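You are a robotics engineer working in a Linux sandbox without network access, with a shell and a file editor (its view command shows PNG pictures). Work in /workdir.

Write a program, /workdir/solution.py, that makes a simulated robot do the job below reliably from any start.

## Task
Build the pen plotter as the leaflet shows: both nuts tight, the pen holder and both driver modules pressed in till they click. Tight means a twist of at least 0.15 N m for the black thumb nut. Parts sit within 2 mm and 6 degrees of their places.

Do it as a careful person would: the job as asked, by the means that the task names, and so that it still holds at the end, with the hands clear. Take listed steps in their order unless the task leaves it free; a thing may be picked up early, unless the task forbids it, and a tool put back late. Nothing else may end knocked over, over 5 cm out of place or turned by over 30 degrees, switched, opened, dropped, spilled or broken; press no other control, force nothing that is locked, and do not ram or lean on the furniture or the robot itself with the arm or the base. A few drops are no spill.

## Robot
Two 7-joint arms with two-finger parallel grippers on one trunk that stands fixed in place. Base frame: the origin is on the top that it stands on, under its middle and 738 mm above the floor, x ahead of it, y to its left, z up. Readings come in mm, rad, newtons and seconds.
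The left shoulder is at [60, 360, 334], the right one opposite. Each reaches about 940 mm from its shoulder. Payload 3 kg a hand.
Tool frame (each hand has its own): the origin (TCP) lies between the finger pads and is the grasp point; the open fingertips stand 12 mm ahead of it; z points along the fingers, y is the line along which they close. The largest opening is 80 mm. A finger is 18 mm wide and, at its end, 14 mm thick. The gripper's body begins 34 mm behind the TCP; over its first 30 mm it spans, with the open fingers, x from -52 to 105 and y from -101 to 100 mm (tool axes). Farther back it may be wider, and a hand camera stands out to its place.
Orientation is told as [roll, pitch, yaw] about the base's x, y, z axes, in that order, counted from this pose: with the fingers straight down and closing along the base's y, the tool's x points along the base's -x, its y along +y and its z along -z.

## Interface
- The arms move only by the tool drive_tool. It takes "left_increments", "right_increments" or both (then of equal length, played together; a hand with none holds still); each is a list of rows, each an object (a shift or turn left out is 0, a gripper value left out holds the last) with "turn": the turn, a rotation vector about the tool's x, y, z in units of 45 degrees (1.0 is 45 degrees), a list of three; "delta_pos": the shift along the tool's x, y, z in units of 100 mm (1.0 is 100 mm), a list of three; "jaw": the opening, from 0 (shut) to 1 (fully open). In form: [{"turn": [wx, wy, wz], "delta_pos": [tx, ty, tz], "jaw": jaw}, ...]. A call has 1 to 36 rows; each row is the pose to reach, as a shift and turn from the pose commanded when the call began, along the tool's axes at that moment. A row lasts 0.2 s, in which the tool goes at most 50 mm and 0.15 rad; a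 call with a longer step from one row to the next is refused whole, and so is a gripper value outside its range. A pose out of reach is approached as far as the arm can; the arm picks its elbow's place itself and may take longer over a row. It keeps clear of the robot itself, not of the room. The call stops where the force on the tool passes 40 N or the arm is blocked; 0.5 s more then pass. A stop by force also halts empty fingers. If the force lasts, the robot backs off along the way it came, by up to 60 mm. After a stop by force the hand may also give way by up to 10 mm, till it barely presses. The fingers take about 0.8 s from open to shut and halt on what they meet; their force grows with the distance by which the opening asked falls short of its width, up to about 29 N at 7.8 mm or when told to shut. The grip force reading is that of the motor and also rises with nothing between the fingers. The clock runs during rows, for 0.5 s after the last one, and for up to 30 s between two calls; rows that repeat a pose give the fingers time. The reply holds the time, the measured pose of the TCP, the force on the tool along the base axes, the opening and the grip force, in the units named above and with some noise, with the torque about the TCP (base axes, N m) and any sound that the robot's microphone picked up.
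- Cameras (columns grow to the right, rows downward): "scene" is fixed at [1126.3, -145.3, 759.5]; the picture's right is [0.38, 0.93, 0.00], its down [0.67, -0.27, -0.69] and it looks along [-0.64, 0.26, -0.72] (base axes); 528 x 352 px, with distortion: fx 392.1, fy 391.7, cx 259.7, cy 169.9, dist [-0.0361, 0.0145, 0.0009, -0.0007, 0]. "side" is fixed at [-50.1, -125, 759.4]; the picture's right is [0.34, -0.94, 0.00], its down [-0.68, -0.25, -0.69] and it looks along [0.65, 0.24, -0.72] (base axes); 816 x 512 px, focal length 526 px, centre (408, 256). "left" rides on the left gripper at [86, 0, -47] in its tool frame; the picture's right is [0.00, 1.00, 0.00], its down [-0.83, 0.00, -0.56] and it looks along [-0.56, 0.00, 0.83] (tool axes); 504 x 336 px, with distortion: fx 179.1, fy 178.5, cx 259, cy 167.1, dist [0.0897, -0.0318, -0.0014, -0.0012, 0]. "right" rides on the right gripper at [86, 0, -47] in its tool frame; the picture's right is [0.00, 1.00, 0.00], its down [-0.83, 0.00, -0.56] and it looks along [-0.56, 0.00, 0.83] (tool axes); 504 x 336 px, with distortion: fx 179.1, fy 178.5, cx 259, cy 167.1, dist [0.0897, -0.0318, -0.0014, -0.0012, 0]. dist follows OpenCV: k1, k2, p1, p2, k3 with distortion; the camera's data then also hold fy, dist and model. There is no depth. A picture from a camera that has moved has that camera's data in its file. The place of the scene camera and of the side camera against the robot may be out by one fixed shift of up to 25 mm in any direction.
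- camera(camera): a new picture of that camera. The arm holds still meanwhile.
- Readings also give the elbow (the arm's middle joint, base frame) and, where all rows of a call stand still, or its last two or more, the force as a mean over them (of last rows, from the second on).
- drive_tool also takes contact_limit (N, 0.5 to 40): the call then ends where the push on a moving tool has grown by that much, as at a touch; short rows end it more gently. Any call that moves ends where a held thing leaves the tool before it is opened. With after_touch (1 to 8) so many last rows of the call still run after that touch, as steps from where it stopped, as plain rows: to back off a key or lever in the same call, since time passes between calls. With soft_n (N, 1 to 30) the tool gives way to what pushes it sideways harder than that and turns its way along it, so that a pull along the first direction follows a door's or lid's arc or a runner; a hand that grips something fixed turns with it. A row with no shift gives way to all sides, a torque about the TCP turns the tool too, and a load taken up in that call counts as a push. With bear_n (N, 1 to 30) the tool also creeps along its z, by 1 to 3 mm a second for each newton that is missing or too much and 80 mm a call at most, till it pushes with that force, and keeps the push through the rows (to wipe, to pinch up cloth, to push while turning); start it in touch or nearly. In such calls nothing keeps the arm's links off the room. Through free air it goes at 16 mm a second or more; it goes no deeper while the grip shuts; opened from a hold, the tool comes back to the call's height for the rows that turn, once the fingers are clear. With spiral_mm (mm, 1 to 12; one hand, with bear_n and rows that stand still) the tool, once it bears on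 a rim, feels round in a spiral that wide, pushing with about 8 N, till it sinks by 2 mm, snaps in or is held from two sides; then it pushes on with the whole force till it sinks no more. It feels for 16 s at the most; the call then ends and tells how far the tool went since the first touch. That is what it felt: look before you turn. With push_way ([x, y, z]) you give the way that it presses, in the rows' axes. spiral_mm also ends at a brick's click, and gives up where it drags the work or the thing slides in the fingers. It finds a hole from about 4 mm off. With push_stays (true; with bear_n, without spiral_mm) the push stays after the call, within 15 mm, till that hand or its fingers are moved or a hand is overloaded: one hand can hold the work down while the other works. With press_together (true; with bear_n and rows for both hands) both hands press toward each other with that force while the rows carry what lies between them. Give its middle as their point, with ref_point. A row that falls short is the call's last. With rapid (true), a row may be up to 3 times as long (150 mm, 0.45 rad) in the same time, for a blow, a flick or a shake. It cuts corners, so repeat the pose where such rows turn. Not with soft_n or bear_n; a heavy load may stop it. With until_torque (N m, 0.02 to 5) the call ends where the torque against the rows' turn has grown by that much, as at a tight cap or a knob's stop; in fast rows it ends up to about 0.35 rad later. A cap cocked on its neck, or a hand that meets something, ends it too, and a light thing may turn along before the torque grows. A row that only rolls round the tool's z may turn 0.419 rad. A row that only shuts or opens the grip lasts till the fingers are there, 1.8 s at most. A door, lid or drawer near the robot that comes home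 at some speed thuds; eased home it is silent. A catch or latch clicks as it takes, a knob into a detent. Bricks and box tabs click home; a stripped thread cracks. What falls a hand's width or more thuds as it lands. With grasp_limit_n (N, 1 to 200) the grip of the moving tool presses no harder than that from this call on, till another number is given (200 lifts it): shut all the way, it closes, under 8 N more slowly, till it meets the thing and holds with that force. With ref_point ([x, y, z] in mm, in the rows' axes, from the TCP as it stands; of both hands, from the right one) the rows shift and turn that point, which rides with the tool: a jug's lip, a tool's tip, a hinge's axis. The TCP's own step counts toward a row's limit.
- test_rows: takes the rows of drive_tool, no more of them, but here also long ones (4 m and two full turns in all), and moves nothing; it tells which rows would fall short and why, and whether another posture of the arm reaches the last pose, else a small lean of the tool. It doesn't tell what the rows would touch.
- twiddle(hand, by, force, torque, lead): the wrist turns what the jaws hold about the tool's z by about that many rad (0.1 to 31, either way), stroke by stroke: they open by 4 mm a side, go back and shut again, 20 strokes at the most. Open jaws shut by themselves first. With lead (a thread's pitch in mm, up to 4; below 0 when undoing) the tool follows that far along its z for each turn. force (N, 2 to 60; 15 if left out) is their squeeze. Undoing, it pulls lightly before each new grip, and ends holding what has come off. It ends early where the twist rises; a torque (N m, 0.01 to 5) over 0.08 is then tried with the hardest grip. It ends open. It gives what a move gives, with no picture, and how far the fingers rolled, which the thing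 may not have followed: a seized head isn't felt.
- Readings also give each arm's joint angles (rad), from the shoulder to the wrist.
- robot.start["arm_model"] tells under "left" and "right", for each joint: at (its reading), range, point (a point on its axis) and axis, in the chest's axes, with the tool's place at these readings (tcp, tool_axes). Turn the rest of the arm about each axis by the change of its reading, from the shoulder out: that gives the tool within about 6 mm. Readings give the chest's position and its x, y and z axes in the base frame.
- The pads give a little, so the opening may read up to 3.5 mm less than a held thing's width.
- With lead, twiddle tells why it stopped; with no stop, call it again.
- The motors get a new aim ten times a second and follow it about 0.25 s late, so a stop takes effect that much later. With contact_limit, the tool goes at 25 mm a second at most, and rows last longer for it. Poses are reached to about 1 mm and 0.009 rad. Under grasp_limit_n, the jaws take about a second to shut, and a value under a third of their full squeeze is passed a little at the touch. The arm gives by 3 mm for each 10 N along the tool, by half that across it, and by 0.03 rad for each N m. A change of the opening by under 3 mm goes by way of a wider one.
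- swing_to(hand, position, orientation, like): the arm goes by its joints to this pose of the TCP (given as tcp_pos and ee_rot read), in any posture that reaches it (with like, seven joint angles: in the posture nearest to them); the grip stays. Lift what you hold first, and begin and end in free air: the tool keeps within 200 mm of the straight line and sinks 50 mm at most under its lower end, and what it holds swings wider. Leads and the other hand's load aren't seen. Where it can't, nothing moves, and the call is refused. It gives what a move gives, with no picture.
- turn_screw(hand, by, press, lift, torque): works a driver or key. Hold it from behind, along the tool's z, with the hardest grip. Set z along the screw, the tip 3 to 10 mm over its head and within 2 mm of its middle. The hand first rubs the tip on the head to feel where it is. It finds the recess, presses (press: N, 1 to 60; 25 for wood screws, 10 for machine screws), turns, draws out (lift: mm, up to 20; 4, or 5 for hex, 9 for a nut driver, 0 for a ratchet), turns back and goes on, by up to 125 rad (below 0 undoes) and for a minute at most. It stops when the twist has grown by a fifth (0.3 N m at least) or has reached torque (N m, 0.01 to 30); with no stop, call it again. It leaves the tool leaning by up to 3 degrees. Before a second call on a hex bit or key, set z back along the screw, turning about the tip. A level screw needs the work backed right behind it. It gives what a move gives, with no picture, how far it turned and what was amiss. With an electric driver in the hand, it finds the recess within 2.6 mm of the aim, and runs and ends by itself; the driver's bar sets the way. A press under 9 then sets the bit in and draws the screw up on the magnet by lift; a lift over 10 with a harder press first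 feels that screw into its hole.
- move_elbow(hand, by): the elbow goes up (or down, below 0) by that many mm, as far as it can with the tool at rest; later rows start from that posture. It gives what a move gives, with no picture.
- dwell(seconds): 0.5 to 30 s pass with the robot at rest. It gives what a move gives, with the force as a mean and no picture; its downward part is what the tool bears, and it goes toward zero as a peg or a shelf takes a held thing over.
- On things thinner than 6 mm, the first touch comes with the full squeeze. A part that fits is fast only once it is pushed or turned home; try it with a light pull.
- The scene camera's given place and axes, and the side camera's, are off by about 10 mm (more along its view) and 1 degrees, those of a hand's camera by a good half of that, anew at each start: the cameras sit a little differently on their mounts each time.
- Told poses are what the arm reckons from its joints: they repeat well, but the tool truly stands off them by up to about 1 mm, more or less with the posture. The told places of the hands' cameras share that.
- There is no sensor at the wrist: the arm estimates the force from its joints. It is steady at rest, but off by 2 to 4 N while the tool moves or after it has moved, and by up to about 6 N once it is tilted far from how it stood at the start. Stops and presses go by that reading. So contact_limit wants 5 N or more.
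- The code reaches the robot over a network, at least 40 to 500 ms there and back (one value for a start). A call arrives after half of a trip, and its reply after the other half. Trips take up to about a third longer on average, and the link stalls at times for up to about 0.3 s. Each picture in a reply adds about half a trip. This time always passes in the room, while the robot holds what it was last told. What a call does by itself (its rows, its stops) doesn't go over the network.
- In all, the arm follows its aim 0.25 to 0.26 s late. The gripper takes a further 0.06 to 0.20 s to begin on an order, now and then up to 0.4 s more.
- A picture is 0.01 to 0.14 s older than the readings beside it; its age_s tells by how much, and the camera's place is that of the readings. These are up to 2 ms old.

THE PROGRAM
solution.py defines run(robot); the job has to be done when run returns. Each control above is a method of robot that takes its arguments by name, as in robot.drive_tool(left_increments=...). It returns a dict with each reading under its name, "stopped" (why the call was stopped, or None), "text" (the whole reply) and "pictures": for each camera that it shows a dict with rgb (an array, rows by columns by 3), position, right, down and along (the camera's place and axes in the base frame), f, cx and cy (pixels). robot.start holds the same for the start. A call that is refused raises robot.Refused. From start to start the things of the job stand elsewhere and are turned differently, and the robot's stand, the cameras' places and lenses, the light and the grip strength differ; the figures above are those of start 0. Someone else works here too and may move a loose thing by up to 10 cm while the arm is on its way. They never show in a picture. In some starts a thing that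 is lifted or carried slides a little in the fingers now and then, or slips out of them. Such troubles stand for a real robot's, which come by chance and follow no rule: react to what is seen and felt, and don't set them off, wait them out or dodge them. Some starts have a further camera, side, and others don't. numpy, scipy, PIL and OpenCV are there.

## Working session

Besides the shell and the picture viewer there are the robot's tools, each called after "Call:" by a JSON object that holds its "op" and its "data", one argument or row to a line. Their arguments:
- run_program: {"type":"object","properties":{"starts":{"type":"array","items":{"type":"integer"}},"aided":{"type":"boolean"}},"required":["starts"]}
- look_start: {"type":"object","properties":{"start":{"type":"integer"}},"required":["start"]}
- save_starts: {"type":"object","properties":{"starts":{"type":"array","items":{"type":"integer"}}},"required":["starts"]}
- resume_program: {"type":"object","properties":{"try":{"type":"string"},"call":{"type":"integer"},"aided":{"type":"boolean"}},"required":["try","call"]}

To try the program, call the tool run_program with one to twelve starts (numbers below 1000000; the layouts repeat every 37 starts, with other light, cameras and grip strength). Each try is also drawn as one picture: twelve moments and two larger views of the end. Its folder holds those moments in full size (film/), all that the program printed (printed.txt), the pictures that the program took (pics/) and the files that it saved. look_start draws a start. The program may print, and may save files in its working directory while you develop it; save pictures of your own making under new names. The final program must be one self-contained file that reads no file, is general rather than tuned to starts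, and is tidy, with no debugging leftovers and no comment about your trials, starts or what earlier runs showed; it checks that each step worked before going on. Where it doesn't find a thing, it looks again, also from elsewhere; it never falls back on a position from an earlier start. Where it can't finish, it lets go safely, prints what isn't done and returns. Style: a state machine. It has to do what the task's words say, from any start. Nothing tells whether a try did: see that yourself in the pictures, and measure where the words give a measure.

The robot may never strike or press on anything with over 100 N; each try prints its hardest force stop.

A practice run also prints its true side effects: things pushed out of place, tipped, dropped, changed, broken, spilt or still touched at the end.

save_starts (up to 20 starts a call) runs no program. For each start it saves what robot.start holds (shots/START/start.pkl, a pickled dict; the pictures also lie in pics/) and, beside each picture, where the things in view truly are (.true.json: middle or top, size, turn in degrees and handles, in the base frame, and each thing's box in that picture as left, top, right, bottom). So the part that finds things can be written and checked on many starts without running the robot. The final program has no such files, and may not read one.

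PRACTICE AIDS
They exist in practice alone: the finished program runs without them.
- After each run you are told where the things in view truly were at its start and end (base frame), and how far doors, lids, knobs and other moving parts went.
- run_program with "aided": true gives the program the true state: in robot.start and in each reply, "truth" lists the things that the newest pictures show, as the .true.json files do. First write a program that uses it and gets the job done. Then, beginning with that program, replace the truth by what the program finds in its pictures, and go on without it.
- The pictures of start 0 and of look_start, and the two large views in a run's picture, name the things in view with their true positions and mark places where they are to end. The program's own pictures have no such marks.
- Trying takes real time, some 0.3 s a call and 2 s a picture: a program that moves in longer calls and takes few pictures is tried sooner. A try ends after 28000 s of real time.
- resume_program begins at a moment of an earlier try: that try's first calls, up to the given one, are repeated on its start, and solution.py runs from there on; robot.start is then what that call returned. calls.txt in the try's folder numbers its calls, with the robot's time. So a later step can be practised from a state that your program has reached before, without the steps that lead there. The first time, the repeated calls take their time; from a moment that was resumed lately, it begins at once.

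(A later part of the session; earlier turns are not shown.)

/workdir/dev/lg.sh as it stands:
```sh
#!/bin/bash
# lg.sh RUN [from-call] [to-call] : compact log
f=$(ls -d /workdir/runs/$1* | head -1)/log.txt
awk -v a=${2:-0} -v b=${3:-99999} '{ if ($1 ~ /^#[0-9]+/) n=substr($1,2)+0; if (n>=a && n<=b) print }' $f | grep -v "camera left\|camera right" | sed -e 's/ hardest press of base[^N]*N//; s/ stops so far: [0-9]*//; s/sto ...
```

```bash
cd /workdir; cat src/c_parts.py
```

```text
# ----------------------------------------------------------------------------
# The kit. Each part's frame has x to the right, y to the back and z up from its foot,
# as the part sits in the plotter; the base's origin lies on its top face.
# ----------------------------------------------------------------------------

# Each colour as ranges of warmth, greenness and brightness: logarithms, counted from the mat's.
TONES = {
    'mat': ((-0.04, 0.025), (-0.02, 0.02), (-0.6, 0.3)),
    'steel': ((0.05, 0.14), (-0.04, 0.02), (-0.55, 0.5)),
    'grey': ((0.05, 0.3), (-0.01, 0.04), (-0.9, 0.5)),
    'slate': ((-0.1, 0.2), (-0.04, 0.1), (-3, -0.45)),
    'black': ((-0.4, 1.8), (-0.3, 0.5), (-3, -0.85)),
    'plug': ((-0.1, 0.3), (-0.08, 0.1), (-3, -0.35)),
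    'white': ((0, 0.18), (-0.04, 0.03), (0.27, 0.9)),
    'paper': ((0.11, 0.24), (-0.02, 0.04), (-0.7, 0.5)),
    'cream': ((0.23, 0.5), (0.045, 0.12), (-0.3, 0.5)),
    'teal': ((-0.7, -0.15), (0.06, 0.35), (-1.4, 0.2)),
    'red': ((0.3, 1.4), (-0.5, -0.09), (-1.3, 0.3)),
    'yellow': ((0.85, 2.3), (0.22, 0.8), (-1.4, 0.4)),
    'purple': ((-0.5, 0.25), (-0.8, -0.2), (-1.6, 0.2)),
    'blue': ((-1.5, -0.35), (-0.25, 0.02), (-1.4, 0.1)),
    'orange': ((0.45, 1.3), (-0.04, 0.11), (-0.6, 0.4)),
    'brass': ((0.2, 1.2), (0, 0.22), (-1.0, 0.2)),
    'wood': ((0.42, 0.9), (0.01, 0.12), (-1.1, 0.3)),
    'table': ((0.25, 1.1), (0, 0.16), (-1.1, 0.5)),
}
TONE_SOFTNESS = (0.025, 0.025, 0.15)
COLOURS = list(TONES)
MAT_TOP = 2.0
STUDS = ((-88, 30), (88, 30))


def base_shape():
    shape = Shape().block('steel', 0, 0, -12, -1, 212, 170).label('cream', -71, -70.9, -1, 60.4, 11.2)
    for x, y in ((-18, 57), (-18, -57), (44, -66.4), (88, -66.4)):
        shape.bar('steel', (x, y, 0), 2, 6, 5.2)
    for x, y in STUDS:
        shape.bar('steel', (x, y, 0), 2, 82, 5.8)
    return shape


def sled_shape():
    shape = Shape().block('slate', 0, 0, 0, 7.7, 56, 130).hole(-18, 57, 7.7, 6.6).hole(-18, -57, 7.7, 6.6)
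    shape.hole(-18, 57, 0, 6.6).hole(-18, -57, 0, 6.6)
    shape.pocket('slate', 14, 48, 7.7, 13.7, 25, 25, 3).block('grey', -6, -18, 7.7, 21.6, 30, 40, False)
    shape.bar('grey', (-23, -48, 9.3), 1, 96, 3, None).bar('grey', (3, -48, 9.3), 1, 84, 3, None)
    return shape.bar('grey', (-6, -6, 21.6), 2, 5, 5).bar('grey', (-6, -30, 21.6), 2, 5, 5)


def motor_shape():
    shape = Shape().block('grey', 0, 0, 0.4, 17.3, 16.9, 16.9).label('orange', 0, 2, 17.3, 10.1, 8.2)
    return shape.bar('brass', (0, -59, 10), 1, 50, 2.9)


def bed_shape():
    shape = Shape().block('white', 0, 0, 0, 8.9, 58, 58)
    return shape.label('red', 0, 26, 8.9, 22, 4).label('red', 0, -26, 8.9, 22, 4)


def controller_shape():
    shape = Shape().block('plug', 0, 0, 0, 8.8, 58, 42).coat('red', 0, 0, 8.8, 59, 43, 1.6)
    shape.hole(-22, -14, 8.8, 6).hole(22, -14, 8.8, 6).hole(-22, -14, 0, 6).hole(22, -14, 0, 6)
    return shape.pocket('black', -14, 6, 8.8, 15.7, 19.2, 12.2, 2.3).pocket('black', 14, 6, 8.8, 15.7, 19.2, 12.2, 2.3)


def module_shape():
    shape = Shape().block('plug', 0, 0, 0, 7.3, 14, 7).block('purple', 0, 0, 7.3, 11.2, 20, 15)
    for k in range(-2, 3):
        shape.block('purple', 3.17 * k, 0, 11.2, 21, 1.4, 13, False)
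    return shape


def spacer_shape():
    return Shape().drum('grey', 0, 63.8, 19.8).hole(0, 0, 63.8, 6.4).hole(0, 0, 0, 6.4)


def gantry_shape():
    shape = Shape().block('teal', 0, 0, 0, 9.8, 202, 36).hole(-88, 0, 9.8, 6.7).hole(88, 0, 9.8, 6.7)
    shape.hole(-88, 0, 0, 6.7).hole(88, 0, 0, 6.7)
    shape.pocket('slate', 46, 5, 9.8, 15.8, 25, 25, 3).pocket('slate', -6, -6, 9.8, 19.8, 20, 14, 2.9)
    return shape.bar('grey', (-69, 14, 11.5), 0, 97, 3, None)


def nut_shape():
    shape = Shape().drum('slate', 5.3, 14.5, 24.2).hole(0, 0, 14.5, 6.2)
    return shape.bar('slate', (0, 0, 0), 2, 5.3, 13, None).circle(0, 0, 0, 12.6).hole(0, 0, 0, 6.6)


def holder_shape():
    shape = Shape().block('yellow', 0, 0, 10, 24, 22, 60).block('yellow', 0, 23, 0, 10, 14, 8)
    return shape.hole(0, -19, 24, 10.5).hole(0, -19, 10, 10.5)


def pen_shape():
    shape = Shape().bar('blue', (0, 0, 10), 2, 53, 9.5).bar('blue', (0, 0, 0), 2, 10, 2, 0.37)
    return shape.bar('blue', (0, 0, 63), 2, 29, 14.6).circle(0, 0, 63, 14.6).bar('blue', (0, 0, 92), 2, 3, 9, None)


def rack_shape():
    return Shape().block('wood', 0, 0, 0, 16, 100, 160).block('wood', 28, 29, 16, 40, 26, 26)


def leaflet_shape(margin=0):
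    return Shape().block('paper', 0, 148.5, -3, 0, 420 + 2 * margin, 297, False)


def hand_shape(gap):
    """The gripper in its tool frame; the first four boxes are the fingers."""
    shape = Shape()
    for side in (-1, 1):
        shape.solid('black', 0, side * (gap / 2 + 7), -6, 12, 19, 14)
        shape.solid('grey', 0, side * (gap / 2 + 13), -34, -6, 23, 26)
    shape.solid('grey', 0, 0, -60, -34, 44, 204).solid('grey', 0, 0, -126, -60, 54, 208)
    shape.solid('grey', 0, 0, -126, -55, 66, 90).solid('grey', 0, 22, -170, -115, 88, 132)
    shape.solid('black', -40.5, 0, -84, -43, 25, 38)
    return shape.solid('black', 87.5, 0, -84, -46, 37, 26).solid('black', 52.5, 0, -98, -62, 55, 12)


@dataclass
class Pinch:
    """Where the fingers may take a part: closing along its x or y, their tips one of `floors` above its foot."""
    across: str
    width: float
    floors: tuple
    height: float
    shifts: tuple = (0,)
    cost: float = 0
    centre: tuple = (0, 0)


class Kind:
    """A sort of part. `rest` is how it lies as supplied, and it looks the same after a turn by `symmetry`.
    One whose place is hard to measure is given more `room` than its shape takes."""

    def __init__(self, name, shape, rest, symmetry, pinches=(), room=None):
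        self.name, self.shape, self.rest, self.symmetry, self.pinches = name, shape, rest, symmetry, pinches
        self.room = room or shape
        self.size = np.ptp(shape.cloud(50), axis=0).max()
        self.cloud = self.room.cloud(np.clip(self.size / 40, 3, 8))
        self.middle = (self.cloud.min(0) + self.cloud.max(0)) / 2
        self.balance = shape.centre_of_mass()
        self.hull = ConvexHull(self.cloud)
        self.corners = self.cloud[self.hull.vertices]
        turns = [pose(roll=180)] if symmetry == ROUND else [pose(roll=180), pose(pitch=180), pose(yaw=180)]
        turns += [pose(pitch=90), pose(pitch=-90)] * (name in ('motor', 'module')) + [pose(yaw=90)] * (name == 'bed')
        pivot = self.balance if name in ('sled', 'gantry', 'controller') else self.middle
        self.flips = [pose(*pivot) @ turn @ pose(*-pivot) for turn in turns]

    def settle(self, downs):
        """For directions of gravity in the part's frame, those that hold once it has toppled to rest."""
        normals = self.hull.equations[:, :3]
        heights = -normals @ self.balance - self.hull.equations[:, 3]
        for _ in range(6):
            downs = normals[(downs @ (normals.T / heights)).argmax(1)]
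        return downs

    def toppled(self, T):
        """The pose to which it tips from T on a level surface."""
        down = T[:3, :3] @ self.settle(-T[2:3, :3])[0]
        corners = apply(T, self.corners)
        pivot = corners[corners[:, 2].argmin()]
        T = frame(Rotation.align_vectors([-Z], [down])[0].as_matrix(), pivot) @ pose(*-pivot) @ T
        return raised(T, pivot[2] - apply(T, self.corners)[:, 2].min())

    def stands(self, T):
        """Whether it stands on its foot in the pose T."""
        return max(T[2, 2], -T[2, :3] @ self.settle(-Z[None])[0]) > np.cos(np.radians(2.5))

    def turns(self, T):
        """The turns about its own axis that leave it looking as it does in the pose T."""
        return np.arange(0, 360, self.symmetry) if self.symmetry else np.arange(0, 360, 15) - yaw_of(T)


ROUND = 0
ON_MAT = pose(z=MAT_TOP)
BASE = Kind('base', base_shape(), pose(z=18), 360)
RACK = Kind('rack', rack_shape(), ON_MAT, 360)
LEAFLET = Kind('leaflet', leaflet_shape(), pose(z=4, roll=62.5), 360, room=leaflet_shape(50))
SLED = Kind('sled', sled_shape(), ON_MAT, 360, [
    Pinch('x', 56, (1.5, 3.5), 5, (-8, -16, 0, -24)), Pinch('y', 40, (12, 15), 17, cost=3, centre=(-6, -18))])
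MOTOR = Kind('motor', motor_shape(), ON_MAT, 360, [
    Pinch('x', 18, (7.5, 10.5), 12, (-1,)), Pinch('y', 18, (12.7,), 15, cost=6)])
BED = Kind('bed', bed_shape(), ON_MAT, 180, [
    Pinch('x', 58, (1.5, 4), 5, (0, -8, 8)), Pinch('y', 58, (1.5, 4), 5, (0, -8, 8))])
CONTROLLER = Kind('controller', controller_shape(), ON_MAT, 360, [
    Pinch('y', 42, (1.5, 4), 5, (0, -6, -12, -16)), Pinch('x', 58, (1.5, 4), 5, (0, -6, 6))])
MODULE = Kind('module', module_shape(), pose(z=11), 180, [Pinch('x', 14, (13.5,), 17), Pinch('y', 13, (13.2,), 17)])
SPACER = Kind('spacer', spacer_shape(), ON_MAT, ROUND, [Pinch('y', 20, (46,), 55)])
GANTRY = Kind('gantry', gantry_shape(), ON_MAT, 360, [Pinch('y', 36, (1.5, 4.5), 6, (2, -8, 12))])
NUT = Kind('nut', nut_shape(), ON_MAT, ROUND, [Pinch('y', 24, (3,), 10)])
HOLDER = Kind('holder', holder_shape(), pose(z=8), 360, [
    Pinch('x', 22, (12, 16), 19, (14, 0, 20)), Pinch('y', 60, (12, 15, 17.5), 19, (0, -4))])
PEN = Kind('pen', pen_shape(), pose(z=8), ROUND, [Pinch('y', 15, (70,), 80)])
RACK_DEPTH = {MODULE: 8, HOLDER: 11, PEN: 36}


@dataclass
class Step:
    """A step of the leaflet: a part goes `stroke` mm down onto its `seat` in the frame of an earlier step's part."""
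    name: str
    kind: Kind
    parent: str
    seat: np.ndarray
    stroke: float
    fastening: str = None


STEPS = [
    Step('sled', SLED, 'base', pose(), 6),
    Step('sled motor', MOTOR, 'sled', pose(14, 48, 8), 6),
    Step('paper bed', BED, 'sled', pose(-6, -18, 22), 6),
    Step('controller', CONTROLLER, 'base', pose(66, -52.4), 6),
    Step('right module', MODULE, 'controller', pose(14, 6, 9), 7, 'click'),
    Step('left module', MODULE, 'controller', pose(-14, 6, 9), 7, 'click'),
    Step('left spacer', SPACER, 'base', pose(*STUDS[0]), 82),
    Step('right spacer', SPACER, 'base', pose(*STUDS[1]), 82),
    Step('gantry', GANTRY, 'base', pose(0, 30, 64), 18),
    Step('left nut', NUT, 'base', pose(*STUDS[0], 74), 8, 'screw'),
    Step('right nut', NUT, 'base', pose(*STUDS[1], 74), 8, 'screw'),
    Step('gantry motor', MOTOR, 'gantry', pose(46, 5, 10, -90), 6),
    Step('pen holder', HOLDER, 'gantry', pose(-6, -29, 10), 10, 'click'),
    Step('pen', PEN, 'pen holder', pose(0, -19, -39), 63),
]
```

```bash
cd /workdir; cat src/g_bench.py; cat src/e_arm.py
```

```text
# ----------------------------------------------------------------------------
# The bench: what lies where, kept up to date from the hands' pictures
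# ----------------------------------------------------------------------------

LARGE = 100
SURE = 0.6
ASTRAY = 0.45
GONE = 0.3
SHADE = (0.01, 0.01, 0.6)
LEEWAYS = {'leaning': spread(3, 8), 'resting': spread((4, 4, 0.3), (0.5, 0.5, 10)), 'hinted': spread(2, (1, 1, 5))}
ODDS = {'leaning': 0, 'resting': 0.2, 'hinted': 0.3}
LANDMARKS = (BED, GANTRY, CONTROLLER, SLED, BASE)
SUPPLY = LANDMARKS + (HOLDER, MODULE, MODULE, RACK, PEN, NUT, NUT, SPACER, SPACER, MOTOR, MOTOR, LEAFLET)


class Thing:
    """A thing on the bench. A lost one has left its pose T and may have one of the hints; if upset, any way up."""

    def __init__(self, kind):
        self.kind, self.T, self.step, self.fastened = kind, None, None, False
        self.lost, self.upset, self.hints, self.searches = True, False, [], 0

    @property
    def middle(self):
        return apply(self.T, self.kind.middle)


def level_unknown(kind, T, shift, turn, height=0.0):
    """A chain of poses for a thing that may be shifted and turned on a level surface, and its unknown."""
    round_one = kind.symmetry == ROUND and abs(T[2, 2]) > 0.9
    unknown = Unknown(pose(*T[:3, 3]), spread((shift, shift, height), (0, 0, 0 if round_one else turn)))
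    return [unknown, frame(T[:3, :3])], unknown


def colour_share(sight):
    """How much of the shape the view shows, and how much of that has the right colour."""
    view, M = sight.view, sight.to_camera()
    eye = inv(M)[:3, 3]
    rays = sight.shape.probes - eye
    colours, depth = sight.shape.paint(eye, rays)
    points, colours = eye + rays[colours >= 0] * depth[colours >= 0, None], colours[colours >= 0]
    uv, shown = view.pixels(apply(M, points))
    shown &= ~sight.hidden(eye, points)
    tones = view.sample(view.tones, uv[None])[0]
    right = sum((colours == c) & (resemblance(tones, COLOURS[c], SHADE) > 0) for c in np.unique(colours))
    return shown.mean(), (right * shown).sum() / max(shown.sum(), 1)


def merit(sights):
    """How well a fitted shape suits the pictures, from 0 to 1, and how much of it the best picture shows."""
    shown, right = np.array([colour_share(sight) for sight in sights] + [(1e-6, 0)]).T
    return agreement(sights) * min(1, 0.3 + (shown @ right) / shown.sum()), shown.max()


class Bench:
    def __init__(self, robot):
        self.robot = robot
        self.things = [Thing(kind) for kind in SUPPLY]
        self.base = self.of_kind(BASE)[0]
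        self.hue = self.mat = None

    def of_kind(self, kind):
        return [thing for thing in self.things if thing.kind is kind]

    def known(self, *but):
        return [thing for thing in self.things if not thing.lost and thing not in but]

    def plotter(self):
        return [self.base] + [thing for thing in self.things if thing.step]

    def mounted(self, name):
        return self.base if name == 'base' else next((t for t in self.things if t.step and t.step.name == name), None)

    def seat(self, step):
        """The pose that a step's part is to have, by where its parent is or else ought to be."""
        if step.parent and not self.mounted(step.parent):
            return self.seat(next(earlier for earlier in STEPS if earlier.name == step.parent)) @ step.seat
        return self.mounted(step.parent).T @ step.seat if step.parent else step.seat

    def off_seat(self, step, T):
        """How far a part in the pose T is from a step's seat: sideways, upward, and in degrees."""
        N, period = inv(self.seat(step)) @ T, step.kind.symmetry
        turn = abs((yaw_of(N) + period / 2) % period - period / 2) if period else 0
        return norm(N[:2, 3]), N[2, 3], max(lean_of(N), turn)

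    def is_seated(self, step, T):
        aside, high, angle = self.off_seat(step, T)
        return aside < 2.5 and -5 < high < (1.3 if step.fastening else 3) and angle < 6

    def has_entered(self, step, T):
        aside, high, angle = self.off_seat(step, T)
        return aside < 3 and -5 < high < step.stroke - 1 and angle < 6

    def lose(self, thing, *hints):
        """Notes that a thing is not where it was."""
        thing.upset |= bool(hints or thing.step)
        thing.lost, thing.step, thing.searches, thing.hints = True, None, 0, list(hints or [thing.T])

    def cloud(self, *but):
        things = [thing for thing in self.things if thing.T is not None and thing not in but]
        return np.vstack([np.zeros((0, 3))] + [apply(thing.T, thing.kind.cloud) for thing in things])

    def view(self, arm):
        return self.as_view(self.robot.camera(camera=arm.side)['pictures'][arm.side], arm)

    def as_view(self, picture, arm):
        view = View(picture)
        tool = view.told @ inv(CAMERA)
        view.slack = Unknown(np.eye(4), spread((0.3, 0.3, 0.6), 0.06))
        view.hand = [pose(*tool[:3, 3]), view.slack, frame(tool[:3, :3])]
        view.links = view.hand + [CAMERA, arm.mount]
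        view.blockers = [(hand_shape(arm.gap), view.hand)]
        if self.hue is not None:
            take_tones(view, self.hue)
        return view

    def sights(self, views, thing, links):
        """The thing, placed by `links`, in those views that show some of it."""
        points = apply(chained(links)[0], thing.kind.shape.probes)
        sights = []
        for view in views:
            if view.project(points)[1].mean() > 0.1:
                eye = view.camera[:3, 3]
                way = (points.mean(0) - eye) / norm(points.mean(0) - eye)
                others = [(other.kind.shape, [other.T]) for other in self.known(thing) if other.kind is not LEAFLET and
                          norm(np.cross(other.middle - eye, way)) < 0.7 * (other.kind.size + thing.kind.size)]
                sights.append(Sight(view, thing.kind.shape, links, others))
        return sights

    def try_at(self, views, thing, T, reaches, shift=6, turn=4, height=0.0):
        """Fits the thing near a pose. Gives the merit, how much of it is seen, and the fitted pose."""
        links, unknown = level_unknown(thing.kind, T, shift, turn, height)
        sights = self.sights(views, thing, links)
        fit(sights, [unknown], reaches)
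        return (*merit(sights), chained(links)[0])

    def check(self, view, part):
        """Measures a part anew, and notes whether it or a loose neighbour is gone."""
        near = [thing for thing in self.known(*self.plotter()[1:]) if thing.kind is not LEAFLET
                and norm((thing.middle - part.middle)[:2]) < 200 + thing.kind.size / 2]
        self.adjust([view], near, (4, 2.5, 1.5), 2)
        self.notice([view], [thing for thing in near if thing is not part])
        quality, shown, T = self.try_at([view], part, part.T, (3, 1.5), 3, 3)
        for x, y in ((0, 0), (4, 0), (-4, 0), (0, 4), (0, -4)) if quality < SURE + 0.1 else ():
            other = self.try_at([view], part, shifted(part.T, (x, y, 0)), (6, 3, 1.5), 3, 6)
            if other[0] > max(SURE, quality + 0.1):
                quality, shown, T = other
        log('  check', part.kind.name, '%.2f %.2f' % (quality, shown), T[:3, 3], '%.1f' % yaw_of(T))
        if quality > SURE - 0.1:
            part.T = T
        elif shown > 0.15:
            self.lose(part)

    def notice(self, views, things, least=GONE):
        """Notes which of the things the views show to be gone."""
        for thing in things:
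            quality, shown, _ = self.try_at(views, thing, thing.T, (3, 1.5), 3, 3)
            if shown > 0.6 and quality < least and not thing.lost:
                log('  gone', thing.kind.name, '%.2f %.2f' % (quality, shown), thing.middle)
                self.lose(thing)

    def review(self, views):
        """Measures the plotter, notes which of its parts are out of place, and gives the share of edges that agree."""
        quality = 0 if self.base.lost else self.measure_plotter(views)
        if quality > SURE - 0.1:
            self.notice(views, self.plotter()[1:], ASTRAY)
        return quality

    def confirm(self, views, part):
        """Notes it if the views show that a mounted part does not sit in its place."""
        quality, shown, T = self.try_at(views, part, self.seat(part.step), (5, 3, 2, 1.5), 1, 3, 3)
        log('  seated', part.step.name, '%.2f %.2f' % (quality, shown), np.array(self.off_seat(part.step, T)))
        if shown > 0.3 and (quality < GONE or not part.fastened and not self.is_seated(part.step, T)):
            self.lose(part, self.seat(part.step), raised(self.seat(part.step), 4))

    def find(self, views, things, area=BENCH):
        """Searches the views for these things, and sets the pose of each one that it is sure of."""
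        layers = {cell: Layers(views, area, cell) for cell in (2.0, 4.0)}
        proposals = {}
        for thing in things:
            kind = thing.kind
            if kind not in proposals:
                limit = 40 if kind is LEAFLET else kind.symmetry / 2
                yaws = np.arange(-limit, limit + 1e-3, 15 if kind.size < 30 else 6)
                proposals[kind] = candidates(layers[4.0 if kind.size > LARGE else 2.0], kind.shape, kind.rest, yaws, 30)
            best = 0
            for score, T in [(score, T) for score, T in proposals[kind] if not self.taken(thing, T)][:8]:
                if score > max(0.15, best):
                    quality, shown, T = self.try_at(views, thing, T, (8, 5, 3, 2, 1.5))
                    log('     cand', kind.name, '%.2f %.2f %.2f' % (score, quality, shown), T[:3, 3], '%.0f' % yaw_of(T))
                    enough = shown > min(0.25, 40 / kind.size)
                    if quality > SURE and enough and score * quality > best and not self.taken(thing, T):
                        best, found = score * quality, T
            if best:
                self.put(thing, found)

    def find_plotter(self, views, area):
        """Searches the views for the base together with what is mounted on it."""
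        tried = [(SURE, self.base.T)]
        for _, T in candidates(Layers(views, area, 4.0), BASE.shape, BASE.rest, np.arange(-180, 180, 6), 6):
            self.put(self.base, T)
            tried.append((self.measure_plotter(views, (10, 7, 5, 3, 2, 1.5), 8), self.base.T))
        quality, T = max(tried, key=lambda t: t[0])
        self.put(self.base, T)
        self.base.lost = quality <= SURE

    def hunt(self, views, part, area, ruled_out=(), guesses=()):
        """The likeliest pose of a part that may lie any way up, and its merit."""
        hunt = Hunt(views, part.kind, self.known(part), self.mat, area, ruled_out)
        bred = [*hunt.breed(), *guesses]
        turned = [T @ flip for T in bred[:2] for flip in part.kind.flips]
        starts = [(T, 'leaning') for T in bred + turned]
        starts += [(hunt.settled(T), 'resting') for T in bred + turned + hunt.upright(bred[0])]
        starts += [(T, 'hinted') for T in part.hints if not hunt.is_ruled_out(apply(T, [part.kind.middle]))[0]]
        tried = []
        for T, how in starts:
            if T is not bred[0] and hunt.score(T, how == 'hinted') < 0.4 * hunt.score(bred[0]):
                continue
            middle = pose(*apply(T, part.kind.middle))
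            unknown = Unknown(middle, LEEWAYS[how])
            links = [unknown, inv(middle) @ T]
            sights = self.sights(views, part, links)
            fit(sights, [unknown], (6, 4, 2.5, 1.5))
            T = chained(links)[0]
            edges = sum(2 * sight.agreeing() - len(sight.points) for sight in sights)
            tried.append((hunt.score(T, how == 'hinted'), edges, merit(sights)[0], ODDS[how], T))
        scales = np.max([t[:2] for t in tried] + [(0.2, 40)], 0) * (1, 2)
        tried.sort(key=lambda t: (t[:2] / scales).sum() + t[2] + t[3], reverse=True)
        log('\n'.join('     hunt %s %.2f %d %.2f %.1f %s %s' % (part.kind.name, *t[:4], apply(t[4], part.kind.middle), t[4][2, :3]) for t in tried[:3]))
        _, _, quality, _, T = tried[0]
        return (T @ part.kind.flips[0] if part.kind is SPACER and T[2, 2] < 0 else T), quality

    def put(self, thing, T):
        """Sets a thing's pose; what is mounted on the base goes along with it."""
        for rider in self.plotter()[1:] if thing is self.base else ():
            rider.T = T @ inv(thing.T) @ rider.T
        thing.T, thing.lost = T, False

    def taken(self, thing, T):
        """Whether another thing already fills the room that this one would take."""
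        if thing.kind in (RACK, BASE, LEAFLET):
            return False
        middle = apply(T, thing.kind.middle)
        for other in self.known(thing):
            N = inv(other.T)
            depth = other.kind.shape.depths(apply(N, middle + 200 * Z), -N[None, :3, 2]).min()
            if other.kind is not LEAFLET and depth < 200 - 40 * (other.kind is RACK and thing.kind is PEN) + 1:
                return True
        return False

    def adjust(self, views, things, reaches, shift, *more):
        """Fits the things' poses, and further unknowns, to all views at once."""
        chains = [level_unknown(thing.kind, thing.T, shift, shift / 2) for thing in things]
        sights = [s for thing, (links, _) in zip(things, chains) for s in self.sights(views, thing, links)]
        quality = fit(sights, [*more] + [u for _, u in chains] + [view.slack for view in views], reaches)
        if more:
            for thing, (links, _) in zip(things, chains):
                self.put(thing, chained(links)[0])
        return quality

    def take_stock(self, views, arm):
        """Finds the mat, the camera's true place on the hand, and then all things."""
        self.hue = mat_hue(views)
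        for view in views:
            take_tones(view, self.hue)
        layers = Layers(views, BENCH, 4.0)
        for thing in self.things[:len(LANDMARKS)]:
            yaws = np.arange(-thing.kind.symmetry / 2, thing.kind.symmetry / 2, 6)
            for _, T in candidates(layers, thing.kind.shape, thing.kind.rest, yaws, 1):
                self.put(thing, T)
        self.adjust(views, self.known(), (12, 9, 7, 5, 3, 2, 1.5), 8, arm.mount)
        for thing in self.things:
            thing.T, thing.lost = None, True
        self.find(views, self.things)
        labels, _ = ndimage.label(ndimage.binary_opening(layers.map('mat', MAT_TOP) > 0.5, iterations=2))
        sizes = np.bincount(labels.ravel())
        cells = grid_of(BENCH, MAT_TOP, 4.0)[(labels > 0) & (sizes[labels] > 0.1 * sizes[1:].max(initial=0)), :2]
        if len(cells) < 100:
            raise Trouble('the mat is not to be seen')
        self.mat = ConvexHull(cells)
        return self.adjust(views, self.known(), (3, 2, 1.5), 2, arm.mount)

    def measure_plotter(self, views, reaches=(5, 3, 2, 1.5), shift=3):
        """Fits the base and all that is mounted on it to the views, and gives the share of edges that agree."""
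        whole = Unknown(pose(*self.base.T[:3, 3]), spread((shift, shift, 0), (0, 0, shift / 3)))
        things, chains, unknowns, sights = self.plotter(), [], [whole] + [view.slack for view in views], []
        for thing in things:
            own = Unknown(np.eye(4), spread((0.3, 0.3, 0), (0, 0, 0 if thing.kind.symmetry == ROUND else 0.25)))
            chains.append([whole, inv(whole.T) @ (self.seat(thing.step) if thing.step else thing.T), own])
            unknowns += [own] * (thing is not self.base)
            sights += self.sights(views, thing, chains[-1])
        quality = fit(sights, unknowns, reaches)
        slack = np.mean([view.slack.T[:3, 3] for view in views], 0) * (1, 1, 0)
        log('  plotter %.2f' % quality, to_twist(inv(whole.prior) @ whole.T)[[0, 1, 5]] * [1, 1, 57], 'slack', views[-1].slack.T[:3, 3])
        keep_picture(views[-1], sights)
        if quality > SURE:
            for thing, links in zip(things, chains):
                thing.T = shifted(chained(links)[0], -slack)
        return quality


# ----------------------------------------------------------------------------
# The arms
# ----------------------------------------------------------------------------

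DOWN = frame(np.diag([-1.0, 1.0, -1.0]))
CAMERA = frame(np.column_stack([(0, 1, 0), (-0.82646, 0, -0.56299), (-0.56299, 0, 0.82646)]), (86, 0, -47))
WRIST = (0, 0, -207)
FULL_OPEN = 80.0
MOST_ROWS = 36
LIMIT_MARGIN = 0.08
ELBOW_OUT = 1.17
LEAST_BEND = 0.15
TOUCH = 6.0


class Trouble(Exception):
    """A step didn't go as planned; the state machine decides what to do about it."""


def hand_pose(x, y, z, yaw=0, pitch=0):
    """A tool pose, counted from fingers down; a positive pitch lifts the hand's camera."""
    return pose(x, y, z, yaw, pitch) @ DOWN


def camera_at(x, y, z, yaw, pitch):
    """The tool pose that puts the hand's camera at a place."""
    tool = hand_pose(x, y, z, yaw, pitch)
    return shifted(tool, -tool[:3, :3] @ CAMERA[:3, 3])


def heading_of(tool):
    return np.degrees(np.arctan2(-tool[0, 1], tool[1, 1]))


class Arm:
    def __init__(self, robot, side):
        self.robot, self.side = robot, side
        model = robot.start['arm_model'][side]
        chest = frame(np.array(robot.start['chest axes']).T, robot.start['chest position'])
        self.model_joints = np.array(model['at'])
        self.limits = np.array(model['range'])
        self.model_points = apply(chest, model['point'])
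        self.model_axes = np.array([chest[:3, :3] @ axis / norm(axis) for axis in np.array(model['axis'])])
        self.model_tool = chest @ frame(Rotation.from_matrix(np.array(model['tool_axes']).T).as_matrix(), model['tcp'])
        self.shoulder = self.model_points[0]
        self.sense = np.sign(self.model_axes[0, 2])
        self.mount = Unknown(np.eye(4), spread((6, 6, 9), 0.7))
        self.calibrated = False
        self.load = self.load_gap = self.neighbour = None
        self.heard = ''
        self.read(robot.start)

    def read(self, reply, aim=None):
        """Takes in a reply; rows count from the pose last commanded, which `self.aim` keeps track of."""
        def reading(name):
            return np.array(reply[f'{self.side}_{name}'], float)
        self.tool = frame(Rotation.from_euler('xyz', reading('ee_rot')).as_matrix(), reading('tcp_pos')) @ DOWN
        self.joints, self.gap = reading('joint angles'), float(reading('finger_gap'))
        self.aim = self.tool if aim is None or apart(aim, self.tool)[0] > 2 else between(aim, self.tool, 0.3)
        self.heard += str(reply.get('heard') or '')
        if self.load and not self.holds():
            raise Trouble(f'the {self.load.kind.name} has left the fingers')
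        return reply

    def holds(self):
        return self.load is not None and abs(self.gap - self.load_gap) < 2.5

    def kinematics(self, joints):
        """The tool's pose, and a point and the direction of each joint's axis."""
        turns = Rotation.from_rotvec(self.model_axes * (joints - self.model_joints)[:, None]).as_matrix()
        T, points, axes = np.eye(4), [], []
        for turn, point, axis in zip(turns, self.model_points, self.model_axes):
            points.append(apply(T, point))
            axes.append(T[:3, :3] @ axis)
            T = T @ frame(turn, point - turn @ point)
        return T @ self.model_tool, np.array(points), np.array(axes)

    def linearised(self, joints, tool):
        """What is missing to a pose, its derivative by the joints, and the joints' points and axes."""
        reached, points, axes = self.kinematics(joints)
        turn = Rotation.from_matrix(tool[:3, :3] @ reached[:3, :3].T).as_rotvec()
        J = np.vstack([np.cross(axes, reached[:3, 3] - points).T, 200 * axes.T])
        return np.r_[tool[:3, 3] - reached[:3, 3], 200 * turn], J, points, axes

    def elbow_side(self, points):
        """How far the elbow stands out of the upright plane through shoulder and wrist, and that plane's normal."""
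        normal = np.cross(Z, points[5] - self.shoulder)
        normal *= np.sign(self.shoulder[1]) / norm(normal)
        return (points[3] - self.shoulder) @ normal, normal

    def bearing(self, tool):
        wrist = apply(tool, WRIST) - self.shoulder
        return np.degrees(np.arctan2(wrist[1], wrist[0]))

    def heading(self, tool):
        """The hand's heading, in that turn of the wrist which lies within its range."""
        middle = self.bearing(tool) - self.sense * np.degrees(self.limits[6].mean())
        return middle + wrap(heading_of(tool) - middle)

    def posture(self, tool, seed=None):
        """Joint angles that reach a pose with the elbow as upright as may be, or None."""
        if norm(apply(tool, WRIST) - self.shoulder) > 810:
            return None
        low, high = self.limits[:, 0] + LIMIT_MARGIN, self.limits[:, 1] - LIMIT_MARGIN
        low[5] = LEAST_BEND
        if seed is None:
            bearing = self.bearing(tool)
            seed = np.radians([self.sense * bearing, 23, 0, 115, 0, 43, self.sense * (bearing - self.heading(tool))])
        joints = np.clip(seed, low, high)
        for _ in range(40):
            error, J, points, axes = self.linearised(joints, tool)
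            side, normal = self.elbow_side(points)
            elbow = np.cross(axes, points[3] - points) @ normal * (np.arange(7) < 3)
            error, J = np.r_[error, -0.02 * side], np.vstack([J, 0.02 * elbow])
            pull = J.T @ error
            J = J * ~(((joints <= low) & (pull < 0)) | ((joints >= high) & (pull > 0)))
            step = np.linalg.solve(J.T @ J + (4 + norm(error[:6])) * np.eye(7), J.T @ error)
            step *= min(1, 0.4 / (np.abs(step).max() + 1e-9))
            joints = np.clip(joints + step, low, high)
            if np.abs(step).max() < 2e-3:
                break
        distance, angle = apart(self.kinematics(joints)[0], tool)
        tucked_in = abs(side) < 30 and points[3, 1] / self.shoulder[1] < ELBOW_OUT
        return joints if distance < 1.5 and angle < 0.7 and tucked_in and 0.52 < joints[3] < 2.88 else None

    def skeleton(self, tool):
        """Points along the arm, from its foot to its hand, for a pose of the tool."""
        points = self.kinematics(self.posture(tool))[1]
        corners = [self.shoulder * (1, 1, 0), self.shoulder, points[3], points[5], apply(tool, WRIST), tool[:3, 3]]
        return np.vstack([np.linspace(a, b, 8) for a, b in zip(corners, corners[1:])])

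    def lift_elbow(self):
        """Brings the elbow back to the upright posture that the plans count on, if it has drifted."""
        if abs(self.elbow_side(self.kinematics(self.joints)[1])[0]) > 40:
            self.read(self.robot.move_elbow(hand=self.side, by=200))

    def steady(self, poses):
        """Through how many of the poses the arm can go, by least turns of its joints, before its elbow strays."""
        joints = self.joints
        for count, tool in enumerate(poses):
            for _ in range(3):
                error, J, points, _ = self.linearised(joints, tool)
                joints = joints + J.T @ np.linalg.solve(J @ J.T + np.eye(6), error)
            side = self.elbow_side(points)[0]
            if count >= 3 and (abs(side) > 85 or side > 40 and points[3, 1] / self.shoulder[1] > ELBOW_OUT):
                return count
        return len(poses)

    def line(self, start, goal, step):
        """Poses `step` mm apart from `start` to `goal`, turning the way round that the wrist allows."""
        headings = self.heading(start), self.heading(goal)
        tilts = [pose(yaw=-heading) @ frame(T[:3, :3]) for heading, T in zip(headings, (start, goal))]
        angle = abs(headings[1] - headings[0]) + apart(*tilts)[1]
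        count = max(1, int(np.ceil(apart(start, goal)[0] / step)), int(np.ceil(angle / min(7, step / 3))))
        return [pose(*(start[:3, 3] + share * (goal - start)[:3, 3]), np.interp(share, (0, 1), headings))
                @ between(*tilts, share) for share in np.arange(1, count + 1) / count]

    def increments(self, poses, opening=None):
        jaw = {} if opening is None else {'jaw': float(np.clip(opening / FULL_OPEN, 0, 1))}
        return {f'{self.side}_increments': [
            {'delta_pos': (twist[:3] / 100).tolist(), 'turn': (twist[3:] / (np.pi / 4)).tolist(), **jaw}
            for twist in (to_twist(inv(self.aim) @ T) for T in poses)]}

    def drive(self, poses, opening=None, **options):
        """Plays the poses as rows, in as many calls as it takes, and gives the reply of the last call."""
        while True:
            count = next((k for k, T in enumerate(poses[:MOST_ROWS]) if k and apart(self.aim, T)[1] > 160), MOST_ROWS)
            batch, poses = poses[:count], poses[count:]
            reply = self.robot.drive_tool(**self.increments(batch, opening), **options)
            self.read(reply, None if reply['stopped'] else batch[-1])
            if not poses or reply['stopped'] or apart(self.tool, batch[-1])[0] > 8:
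                return reply

    def lines(self, corners, step):
        return [T for start, goal in zip(corners, corners[1:]) for T in self.line(start, goal, step)]

    def move(self, *goals, step=30, opening=None):
        """Goes through the goals by straight lines, or raises Trouble."""
        poses = self.lines([self.aim, *goals], step)
        came = [self.aim] + poses
        reply = self.drive(poses + poses[-1:], opening)
        if not reply['stopped'] and 2 < apart(self.tool, goals[-1])[0] < 15:
            reply = self.drive(self.line(self.aim, goals[-1], step) + poses[-1:])
        distance, angle = apart(self.tool, goals[-1])
        if reply['stopped'] or distance > 4 or angle > 2:
            reached = int(np.argmin([sum(apart(self.tool, T)) for T in came]))
            self.drive(self.lines([self.aim, *came[max(0, reached - 3):reached + 1][::-1]], 15))
            raise Trouble(f'the {self.side} hand did not arrive: {reply["stopped"] or "out of reach"}')

    def feel(self, goal, step, limit=TOUCH):
        """Goes toward the goal until it touches something, and tells whether it did."""
        return bool(self.drive(self.line(self.aim, goal, step), contact_limit=limit)['stopped'])

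    def push(self, force, seconds, **options):
        """Bears straight down with a force."""
        rows = self.increments([self.aim] * int(5 * seconds))
        self.read(self.robot.drive_tool(**rows, bear_n=force, push_way=(-self.aim[2, :3]).tolist(), **options))

    def set_opening(self, opening):
        self.drive([self.aim], opening)
```

```bash
cd /workdir; dev/lg.sh 026_start45 264 325 | cut -c1-300 | grep -v elbow | grep -v "hunt nut" | head -150; ls runs/026_start42 | head -30
```

```text
 #264 t=809 left=3 cl=8 [632.1 214.8 117.6] [0.1 0. -15.] F [0.2 0.5 2.] gap 23.0, the hardest at 40 N
 TRUE black thumb nut [632.0, 214.0, 110.0] 125.0 1 [102.0, 118.0]
 load 0.80 0.80 [-0. 0. -0. 0. 0. 0.] middle [631.34 214.99 109.65]
 plotter 0.84 [0.08 -0.14 -0.04] slack [-0. 0. 0.07]
 parent 0.86 0.14
 #266 t=810 left=1 cl=8 [632.3 215. 116.9] [0.1 0. -15.] F [-0.2 0.2 1.7] gap 23.0, the hardest at 40 N
 TRUE black thumb nut [632.0, 214.0, 109.0] 125.0 1 [101.0, 117.0]
== insert right nut
 #267 t=812 left=10 cl=8 [632.7 214.8 113.3] [0.2 0. -15.] F [0.2 0.6 1.5] gap 23.0, the hardest at 40 N TOUCH 7
 TRUE plotter gantry [544.0, 209.0, 92.0] 3.0 0 [82.0, 102.0]
 TRUE sled motor [559.0, 203.0, 35.0] 3.0 0 [26.0, 44.0]
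 TRUE spacer tube [632.0, 214.0, 50.0] 28.0 0 [18.0, 82.0]
 TRUE spacer tube [457.0, 204.0, 50.0] -18.0 0 [18.0, 82.0]
 TRUE black thumb nut [632.0, 214.0, 105.0] 125.0 0 [98.0, 113.0]
 TRUE driver module [601.0, 137.0, 38.0] 3.0 0 [27.0, 48.0]
 TRUE driver module [629.0, 138.0, 38.0] -177.0 0 [27.0, 48.0]
 left 6.1 [-0.14 0.02]
 #268 t=814 left=7 bear_n=10  [632.7 214.8 113.2] [0.2 0. -15.] F [-3.7 1.3 10.5] gap 23.0, the hardest at 40 N
 pushed 6.0 [-0.14 0.02]
== screw right nut
 #269 t=857 twiddle hand=left by=13 lead=1.0 torque=0.25 [631.9 214.6 111.3] [0.1 0.3 139.2] F [-0.9 0.8 0.1] gap 37.2, the hardest at 40 N fingers rolled: 13.003 strokes: 5
 TRUE black thumb nut [632.0, 214.0, 103.0] 105.0 0 [96.0, 111.0]
 plotter 0.92 [0.15 -0.55 0.07] slack [-0. 0.01 -0.15]
 twiddle 4.3 [-0.29 0.06] 0.79 1.00 [0.19 3.91 0.]
 #271 t=858 left=2 [632. 214.6 113.2] [0.1 0.3 139.2] F [-0.2 0.7 0.2] gap 37.2, the hardest at 40 N
 #272 t=920 twiddle hand=left by=13 lead=1.0 torque=0.25 [632.3 214.6 112.] [-0.2 0.6 -66.8] F [-0.8 -0.2 0.9] gap 36.1, the hardest at 40 N fingers rolled: 13.003 strokes: 6
 TRUE black thumb nut [632.0, 214.0, 101.0] 81.0 0 [94.0, 109.0]
 plotter 0.89 [0.22 0.98 0.04] slack [-0. -0.01 -0.24]
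 twiddle 5.0 [-0.08 -0.99] 0.88 1.00 [0.15 1.58 0.]
 #274 t=921 left=2 [632.7 216.1 113.2] [0.1 0.2 -66.7] F [-0.5 1.3 1.4] gap 36.1, the hardest at 40 N
 #275 t=973 twiddle hand=left by=13 lead=1.0 torque=0.25 [632.1 214.5 111.] [-0.1 -0.1 -92.9] F [0.4 0.9 1.5] gap 36.1, the hardest at 40 N fingers rolled: 13.003 strokes: 6
 TRUE paper bed [541.0, 161.0, 45.0] 3.0 0 [40.0, 49.0]
 TRUE black thumb nut [632.0, 214.0, 99.0] 102.0 0 [92.0, 107.0]
 TRUE driver module [628.0, 138.0, 38.0] -177.0 0 [27.0, 48.0]
 plotter 0.88 [0.09 -0.34 -0.] slack [-0. 0. -0.2]
 twiddle 4.0 [-0.38 -0.74] 0.88 1.00 [0.12 -0.21 0.]
 #277 t=974 left=2 [632.7 215.3 113.1] [-0.1 -0.1 -92.9] F [0. 1.1 1.5] gap 36.1, the hardest at 40 N
 #278 t=1037 twiddle hand=left by=13 lead=1.0 torque=0.25 [632.3 215.1 113.3] [-0.7 0. -117.7] F [0. 0.3 1.5] gap 36.1, the hardest at 40 N fingers rolled: 13.003 strokes: 7
 TRUE black thumb nut [632.0, 214.0, 99.0] 100.0 0 [92.0, 107.0]
 plotter 0.85 [-0.25 -0.08 -0.06] slack [0. 0. -0.24]
 twiddle 6.3 [0.05 0.02] 0.89 1.00 [0.04 -0.21 0.]
 #280 t=1039 left=2 [632. 214.9 113.8] [0.1 -0.2 -117.7] F [1.1 1. 1.8] gap 36.1, the hardest at 40 N
 #281 t=1100 twiddle hand=left by=13 lead=1.0 torque=0.25 [631.8 213.8 116.1] [0. 0. -143.4] F [-0.9 0.9 0.5] gap 37.0, the hardest at 40 N fingers rolled: 13.003 strokes: 6
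 TRUE plotter base [545.0, 179.0, 51.0] 3.0 0 [2.0, 100.0]
 TRUE black thumb nut [632.0, 213.0, 99.0] 95.0 0 [92.0, 107.0]
 plotter 0.85 [-0.19 -0.41 -0.24] slack [0. 0. 0.11]
 twiddle 9.1 [-0.4 -0.51] 0.90 1.00 [0.05 0.02 0.]
 #283 t=1101 left=2 [632.3 214.9 113.] [0. 0. -143.4] F [0.2 1.2 0.6] gap 37.0, the hardest at 40 N
 #284 t=1161 twiddle hand=left by=13 lead=1.0 torque=0.25 [630.9 213.7 115.] [-0.8 0.1 -168.2] F [0.5 0.5 0.2] gap 36.1, the hardest at 40 N fingers rolled: 13.003 strokes: 6
 TRUE black thumb nut [632.0, 213.0, 99.0] 92.0 0 [92.0, 107.0]
 plotter 0.87 [0.08 0.19 -0.] slack [-0. -0. -0.16]
 twiddle 8.0 [-1.38 -0.79] 0.87 1.00 [0.3 0.04 0.]
 #286 t=1162 left=2 [632.6 214.4 113.7] [0. 0. -168.2] F [-0.9 0.6 0.6] gap 36.1, the hardest at 40 N
 #287 t=1222 twiddle hand=left by=13 lead=1.0 torque=0.25 [630.3 214. 115.] [-0.4 -0.7 167.] F [-0.1 0. 0.1] gap 37.0, the hardest at 40 N fingers rolled: 13.003 strokes: 5
 TRUE black thumb nut [632.0, 213.0, 99.0] 90.0 0 [92.0, 107.0]
 plotter 0.91 [-0.14 -0.49 -0.12] slack [0. 0. 0.04]
 twiddle 8.0 [-1.91 0.18] 0.90 1.00 [0.18 0.25 0.]
 #289 t=1224 left=2 [632. 213.8 113.6] [0.1 -0.1 166.9] F [-0.1 -0.6 -0.7] gap 37.0, the hardest at 40 N
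 #290 t=1282 twiddle hand=left by=13 lead=1.0 torque=0.25 [630.5 213.8 115.] [-0.5 0.7 142.2] F [-0.2 -0.2 0.4] gap 36.1, the hardest at 40 N fingers rolled: 13.003 strokes: 5
 TRUE spacer tube [632.0, 212.0, 50.0] 28.0 0 [18.0, 82.0]
 TRUE controller board [614.0, 130.0, 26.0] 3.0 0 [18.0, 34.0]
 TRUE black thumb nut [632.0, 213.0, 99.0] 88.0 0 [92.0, 107.0]
 plotter 0.92 [-0.3 -0.35 -0.18] slack [0. 0. -0.23]
 twiddle 8.0 [-1.52 0.61] 0.88 1.00 [0.28 0.07 0.]
 #292 t=1284 left=2 [632.2 212.4 112.6] [-0.1 -0.2 142.2] F [-0.4 -0.1 -0.1] gap 36.1, the hardest at 40 N
TROUBLE the right nut does not get tight
== recover right nut
== back_off right nut
 #293 t=1285 left=1 [632.3 212.6 112.8] [-0.1 -0.2 142.2] F [-0.7 0.1 0.1] gap 36.1, the hardest at 40 N
 #294 t=1286 left=5 [631.6 212.8 143.1] [-0.1 -0.1 142.2] F [0.3 0.2 0.3] gap 36.1, the hardest at 40 N
== choose None
== search None
 #296 t=1290 left=7 [681.1 184. 231.9] [-0.3 -15. 150.] F [1. 0.1 -0.5] gap 80.1, the hardest at 40 N
 #298 t=1295 left=24 [660.6 262.2 233.1] [-0.2 -15. -120.] F [0.2 2.2 0.7] gap 80.1, the hardest at 40 N
 #300 t=1303 left=36 [631.7 212.6 239.6] [0.1 0. -0.2] F [-0.1 0.9 0.1] gap 80.1, the hardest at 40 N
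 plotter 0.88 [0.12 1.07 0.05] slack [0.26 0.07 0.53]
 #302 t=1318 left=4 [631.9 214. 184.] [0.2 0. -0.2] F [-1. 0.1 0.] gap 80.1, the hardest at 40 N
 #304 t=1325 left=32 [632.5 213.9 184.7] [0. 0. -119.8] F [-0.1 1.4 0.5] gap 80.1, the hardest at 40 N
 #306 t=1331 left=24 [632.5 214.6 184.5] [-0.1 0.3 150.] F [-0.3 -0.1 -0.1] gap 80.1, the hardest at 40 N
 plotter 0.86 [-0.11 -0.23 -0.01] slack [0. 0.27 -0.27]
 hunted nut 0.95 [632.05 214.11 99.17] lean 0 yaw 33
== choose None
plan 25 left nut right nut w 24 [0. 0. 15.] turns 312 342 from [632. 214. 107.] h-15 p0 r-0 to [632. 214. 107.] h-15 p0 r0 lean 0 -> 0
== approach right nut
 #309 t=1349 left=36 [632.2 213.7 166.1] [-0.4 0. -71.6] F [0.5 -0.1 -0.1] gap 80.1, the hardest at 40 N
 #310 t=1353 left=15 [632.1 213.6 156.9] [-0.2 0.1 -15.] F [-0.2 0.3 0.7] gap 80.1, the hardest at 40 N
 check nut 0.90 1.00 [631.6 214.28 91.92] 32.6
 #312 t=1354 left=3 [631.4 214.3 133.9] [-0.2 0.1 -15.1] F [0.6 0.2 0.7] gap 80.1, the hardest at 40 N
 check nut 0.87 1.00 [632. 214.27 91.92] 32.6
 #314 t=1356 left=2 [631.4 214.3 134.] [-0.2 0.1 -15.1] F [0.9 0.2 0.5] gap 34.2, the hardest at 40 N
== grasp right nut
 #315 t=1358 left=7 cl=6.0 [631.9 213.9 107.1] [-0.2 0.2 -15.1] F [-0.1 0.7 -0.1] gap 34.2, the hardest at 40 N
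 #316 t=1359 left=1 [631.8 213.8 107.1] [0.3 0.1 -15.1] F [-1.5 -1.3 0.7] gap 22.7, the hardest at 40 N
 gripped 0.84 [0.56 0.41 -0.45 -0.06 2.11 -0.]
== insert right nut
 #318 t=1360 left=3 cl=8 [631.8 213.8 107.] [0.2 0. -15.] F [0.6 0.7 0.1] gap 22.7, the hardest at 40 N TOUCH 3
 left -0.2 [-0.12 -0.32]
== screw right nut
 #319 t=1424 twiddle hand=left by=13 lead=1.0 torque=0.25 [632.8 209. 111.1] [-1.1 0.5 141.3] F [-0.4 0.9 0.9] gap 56.8, the hardest at 40 N fingers rolled: 13.003 strokes: 6
 TRUE plotter base [534.0, 181.0, 51.0] 5.0 0 [2.0, 100.0]
 TRUE bed sled [535.0, 182.0, 32.0] 5.0 0 [18.0, 46.0]
 TRUE paper bed [530.0, 163.0, 45.0] 5.0 0 [40.0, 49.0]
 TRUE plotter gantry [532.0, 211.0, 92.0] 5.0 0 [82.0, 102.0]
 TRUE sled motor [546.0, 205.0, 35.0] 5.0 0 [26.0, 44.0]
 TRUE spacer tube [619.0, 219.0, 50.0] 30.0 0 [18.0, 82.0]
 TRUE spacer tube [444.0, 203.0, 50.0] -16.0 0 [18.0, 82.0]
 TRUE controller board [605.0, 136.0, 26.0] 5.0 0 [18.0, 34.0]
 TRUE black thumb nut [444.0, 203.0, 99.0] 2.0 0 [92.0, 107.0]
 TRUE black thumb nut [619.0, 219.0, 99.0] 89.0 0 [92.0, 107.0]
 TRUE driver module [591.0, 141.0, 38.0] 5.0 0 [27.0, 48.0]
 TRUE driver module [618.0, 143.0, 38.0] -175.0 0 [27.0, 48.0]
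 plotter 0.39 [0.02 -0.19 -0.06] slack [-0. 0. -0.]
 twiddle 4.1 [0.8 -5.1] 0.26 1.00 [0.28 2.14 0.]
TROUBLE the right nut is not on its stud
== recover right nut
== back_off right nut
 #321 t=1425 left=1 [632.8 209. 111.1] [-1.1 0.5 141.3] F [-0.3 0.7 0.9] gap 56.8, the hardest at 40 N
 #322 t=1427 left=5 [632.5 209. 141.1] [-1.1 0.5 141.3] F [-0.8 1.5 0.1] gap 56.8, the hardest at 40 N
== choose None
== search None
 #324 t=1430 left=7 [681.6 186.1 232.3] [0.2 -15. 149.9] F [-0.3 2.2 -0.8] gap 79.8, the hardest at 40 N
calls.txt
ck
film
film.png
fit026.jpg
fit029.jpg
fit031.jpg
fit036.jpg
fit045.jpg
fit048.jpg
fit050.jpg
fit057.jpg
fit065.jpg
fit068.jpg
fit070.jpg
fit075.jpg
fit086.jpg
fit095.jpg
fit099.jpg
fit101.jpg
fit106.jpg
fit114.jpg
fit118.jpg
fit120.jpg
fit128.jpg
fit136.jpg
fit139.jpg
fit141.jpg
fit148.jpg
fit156.jpg
```

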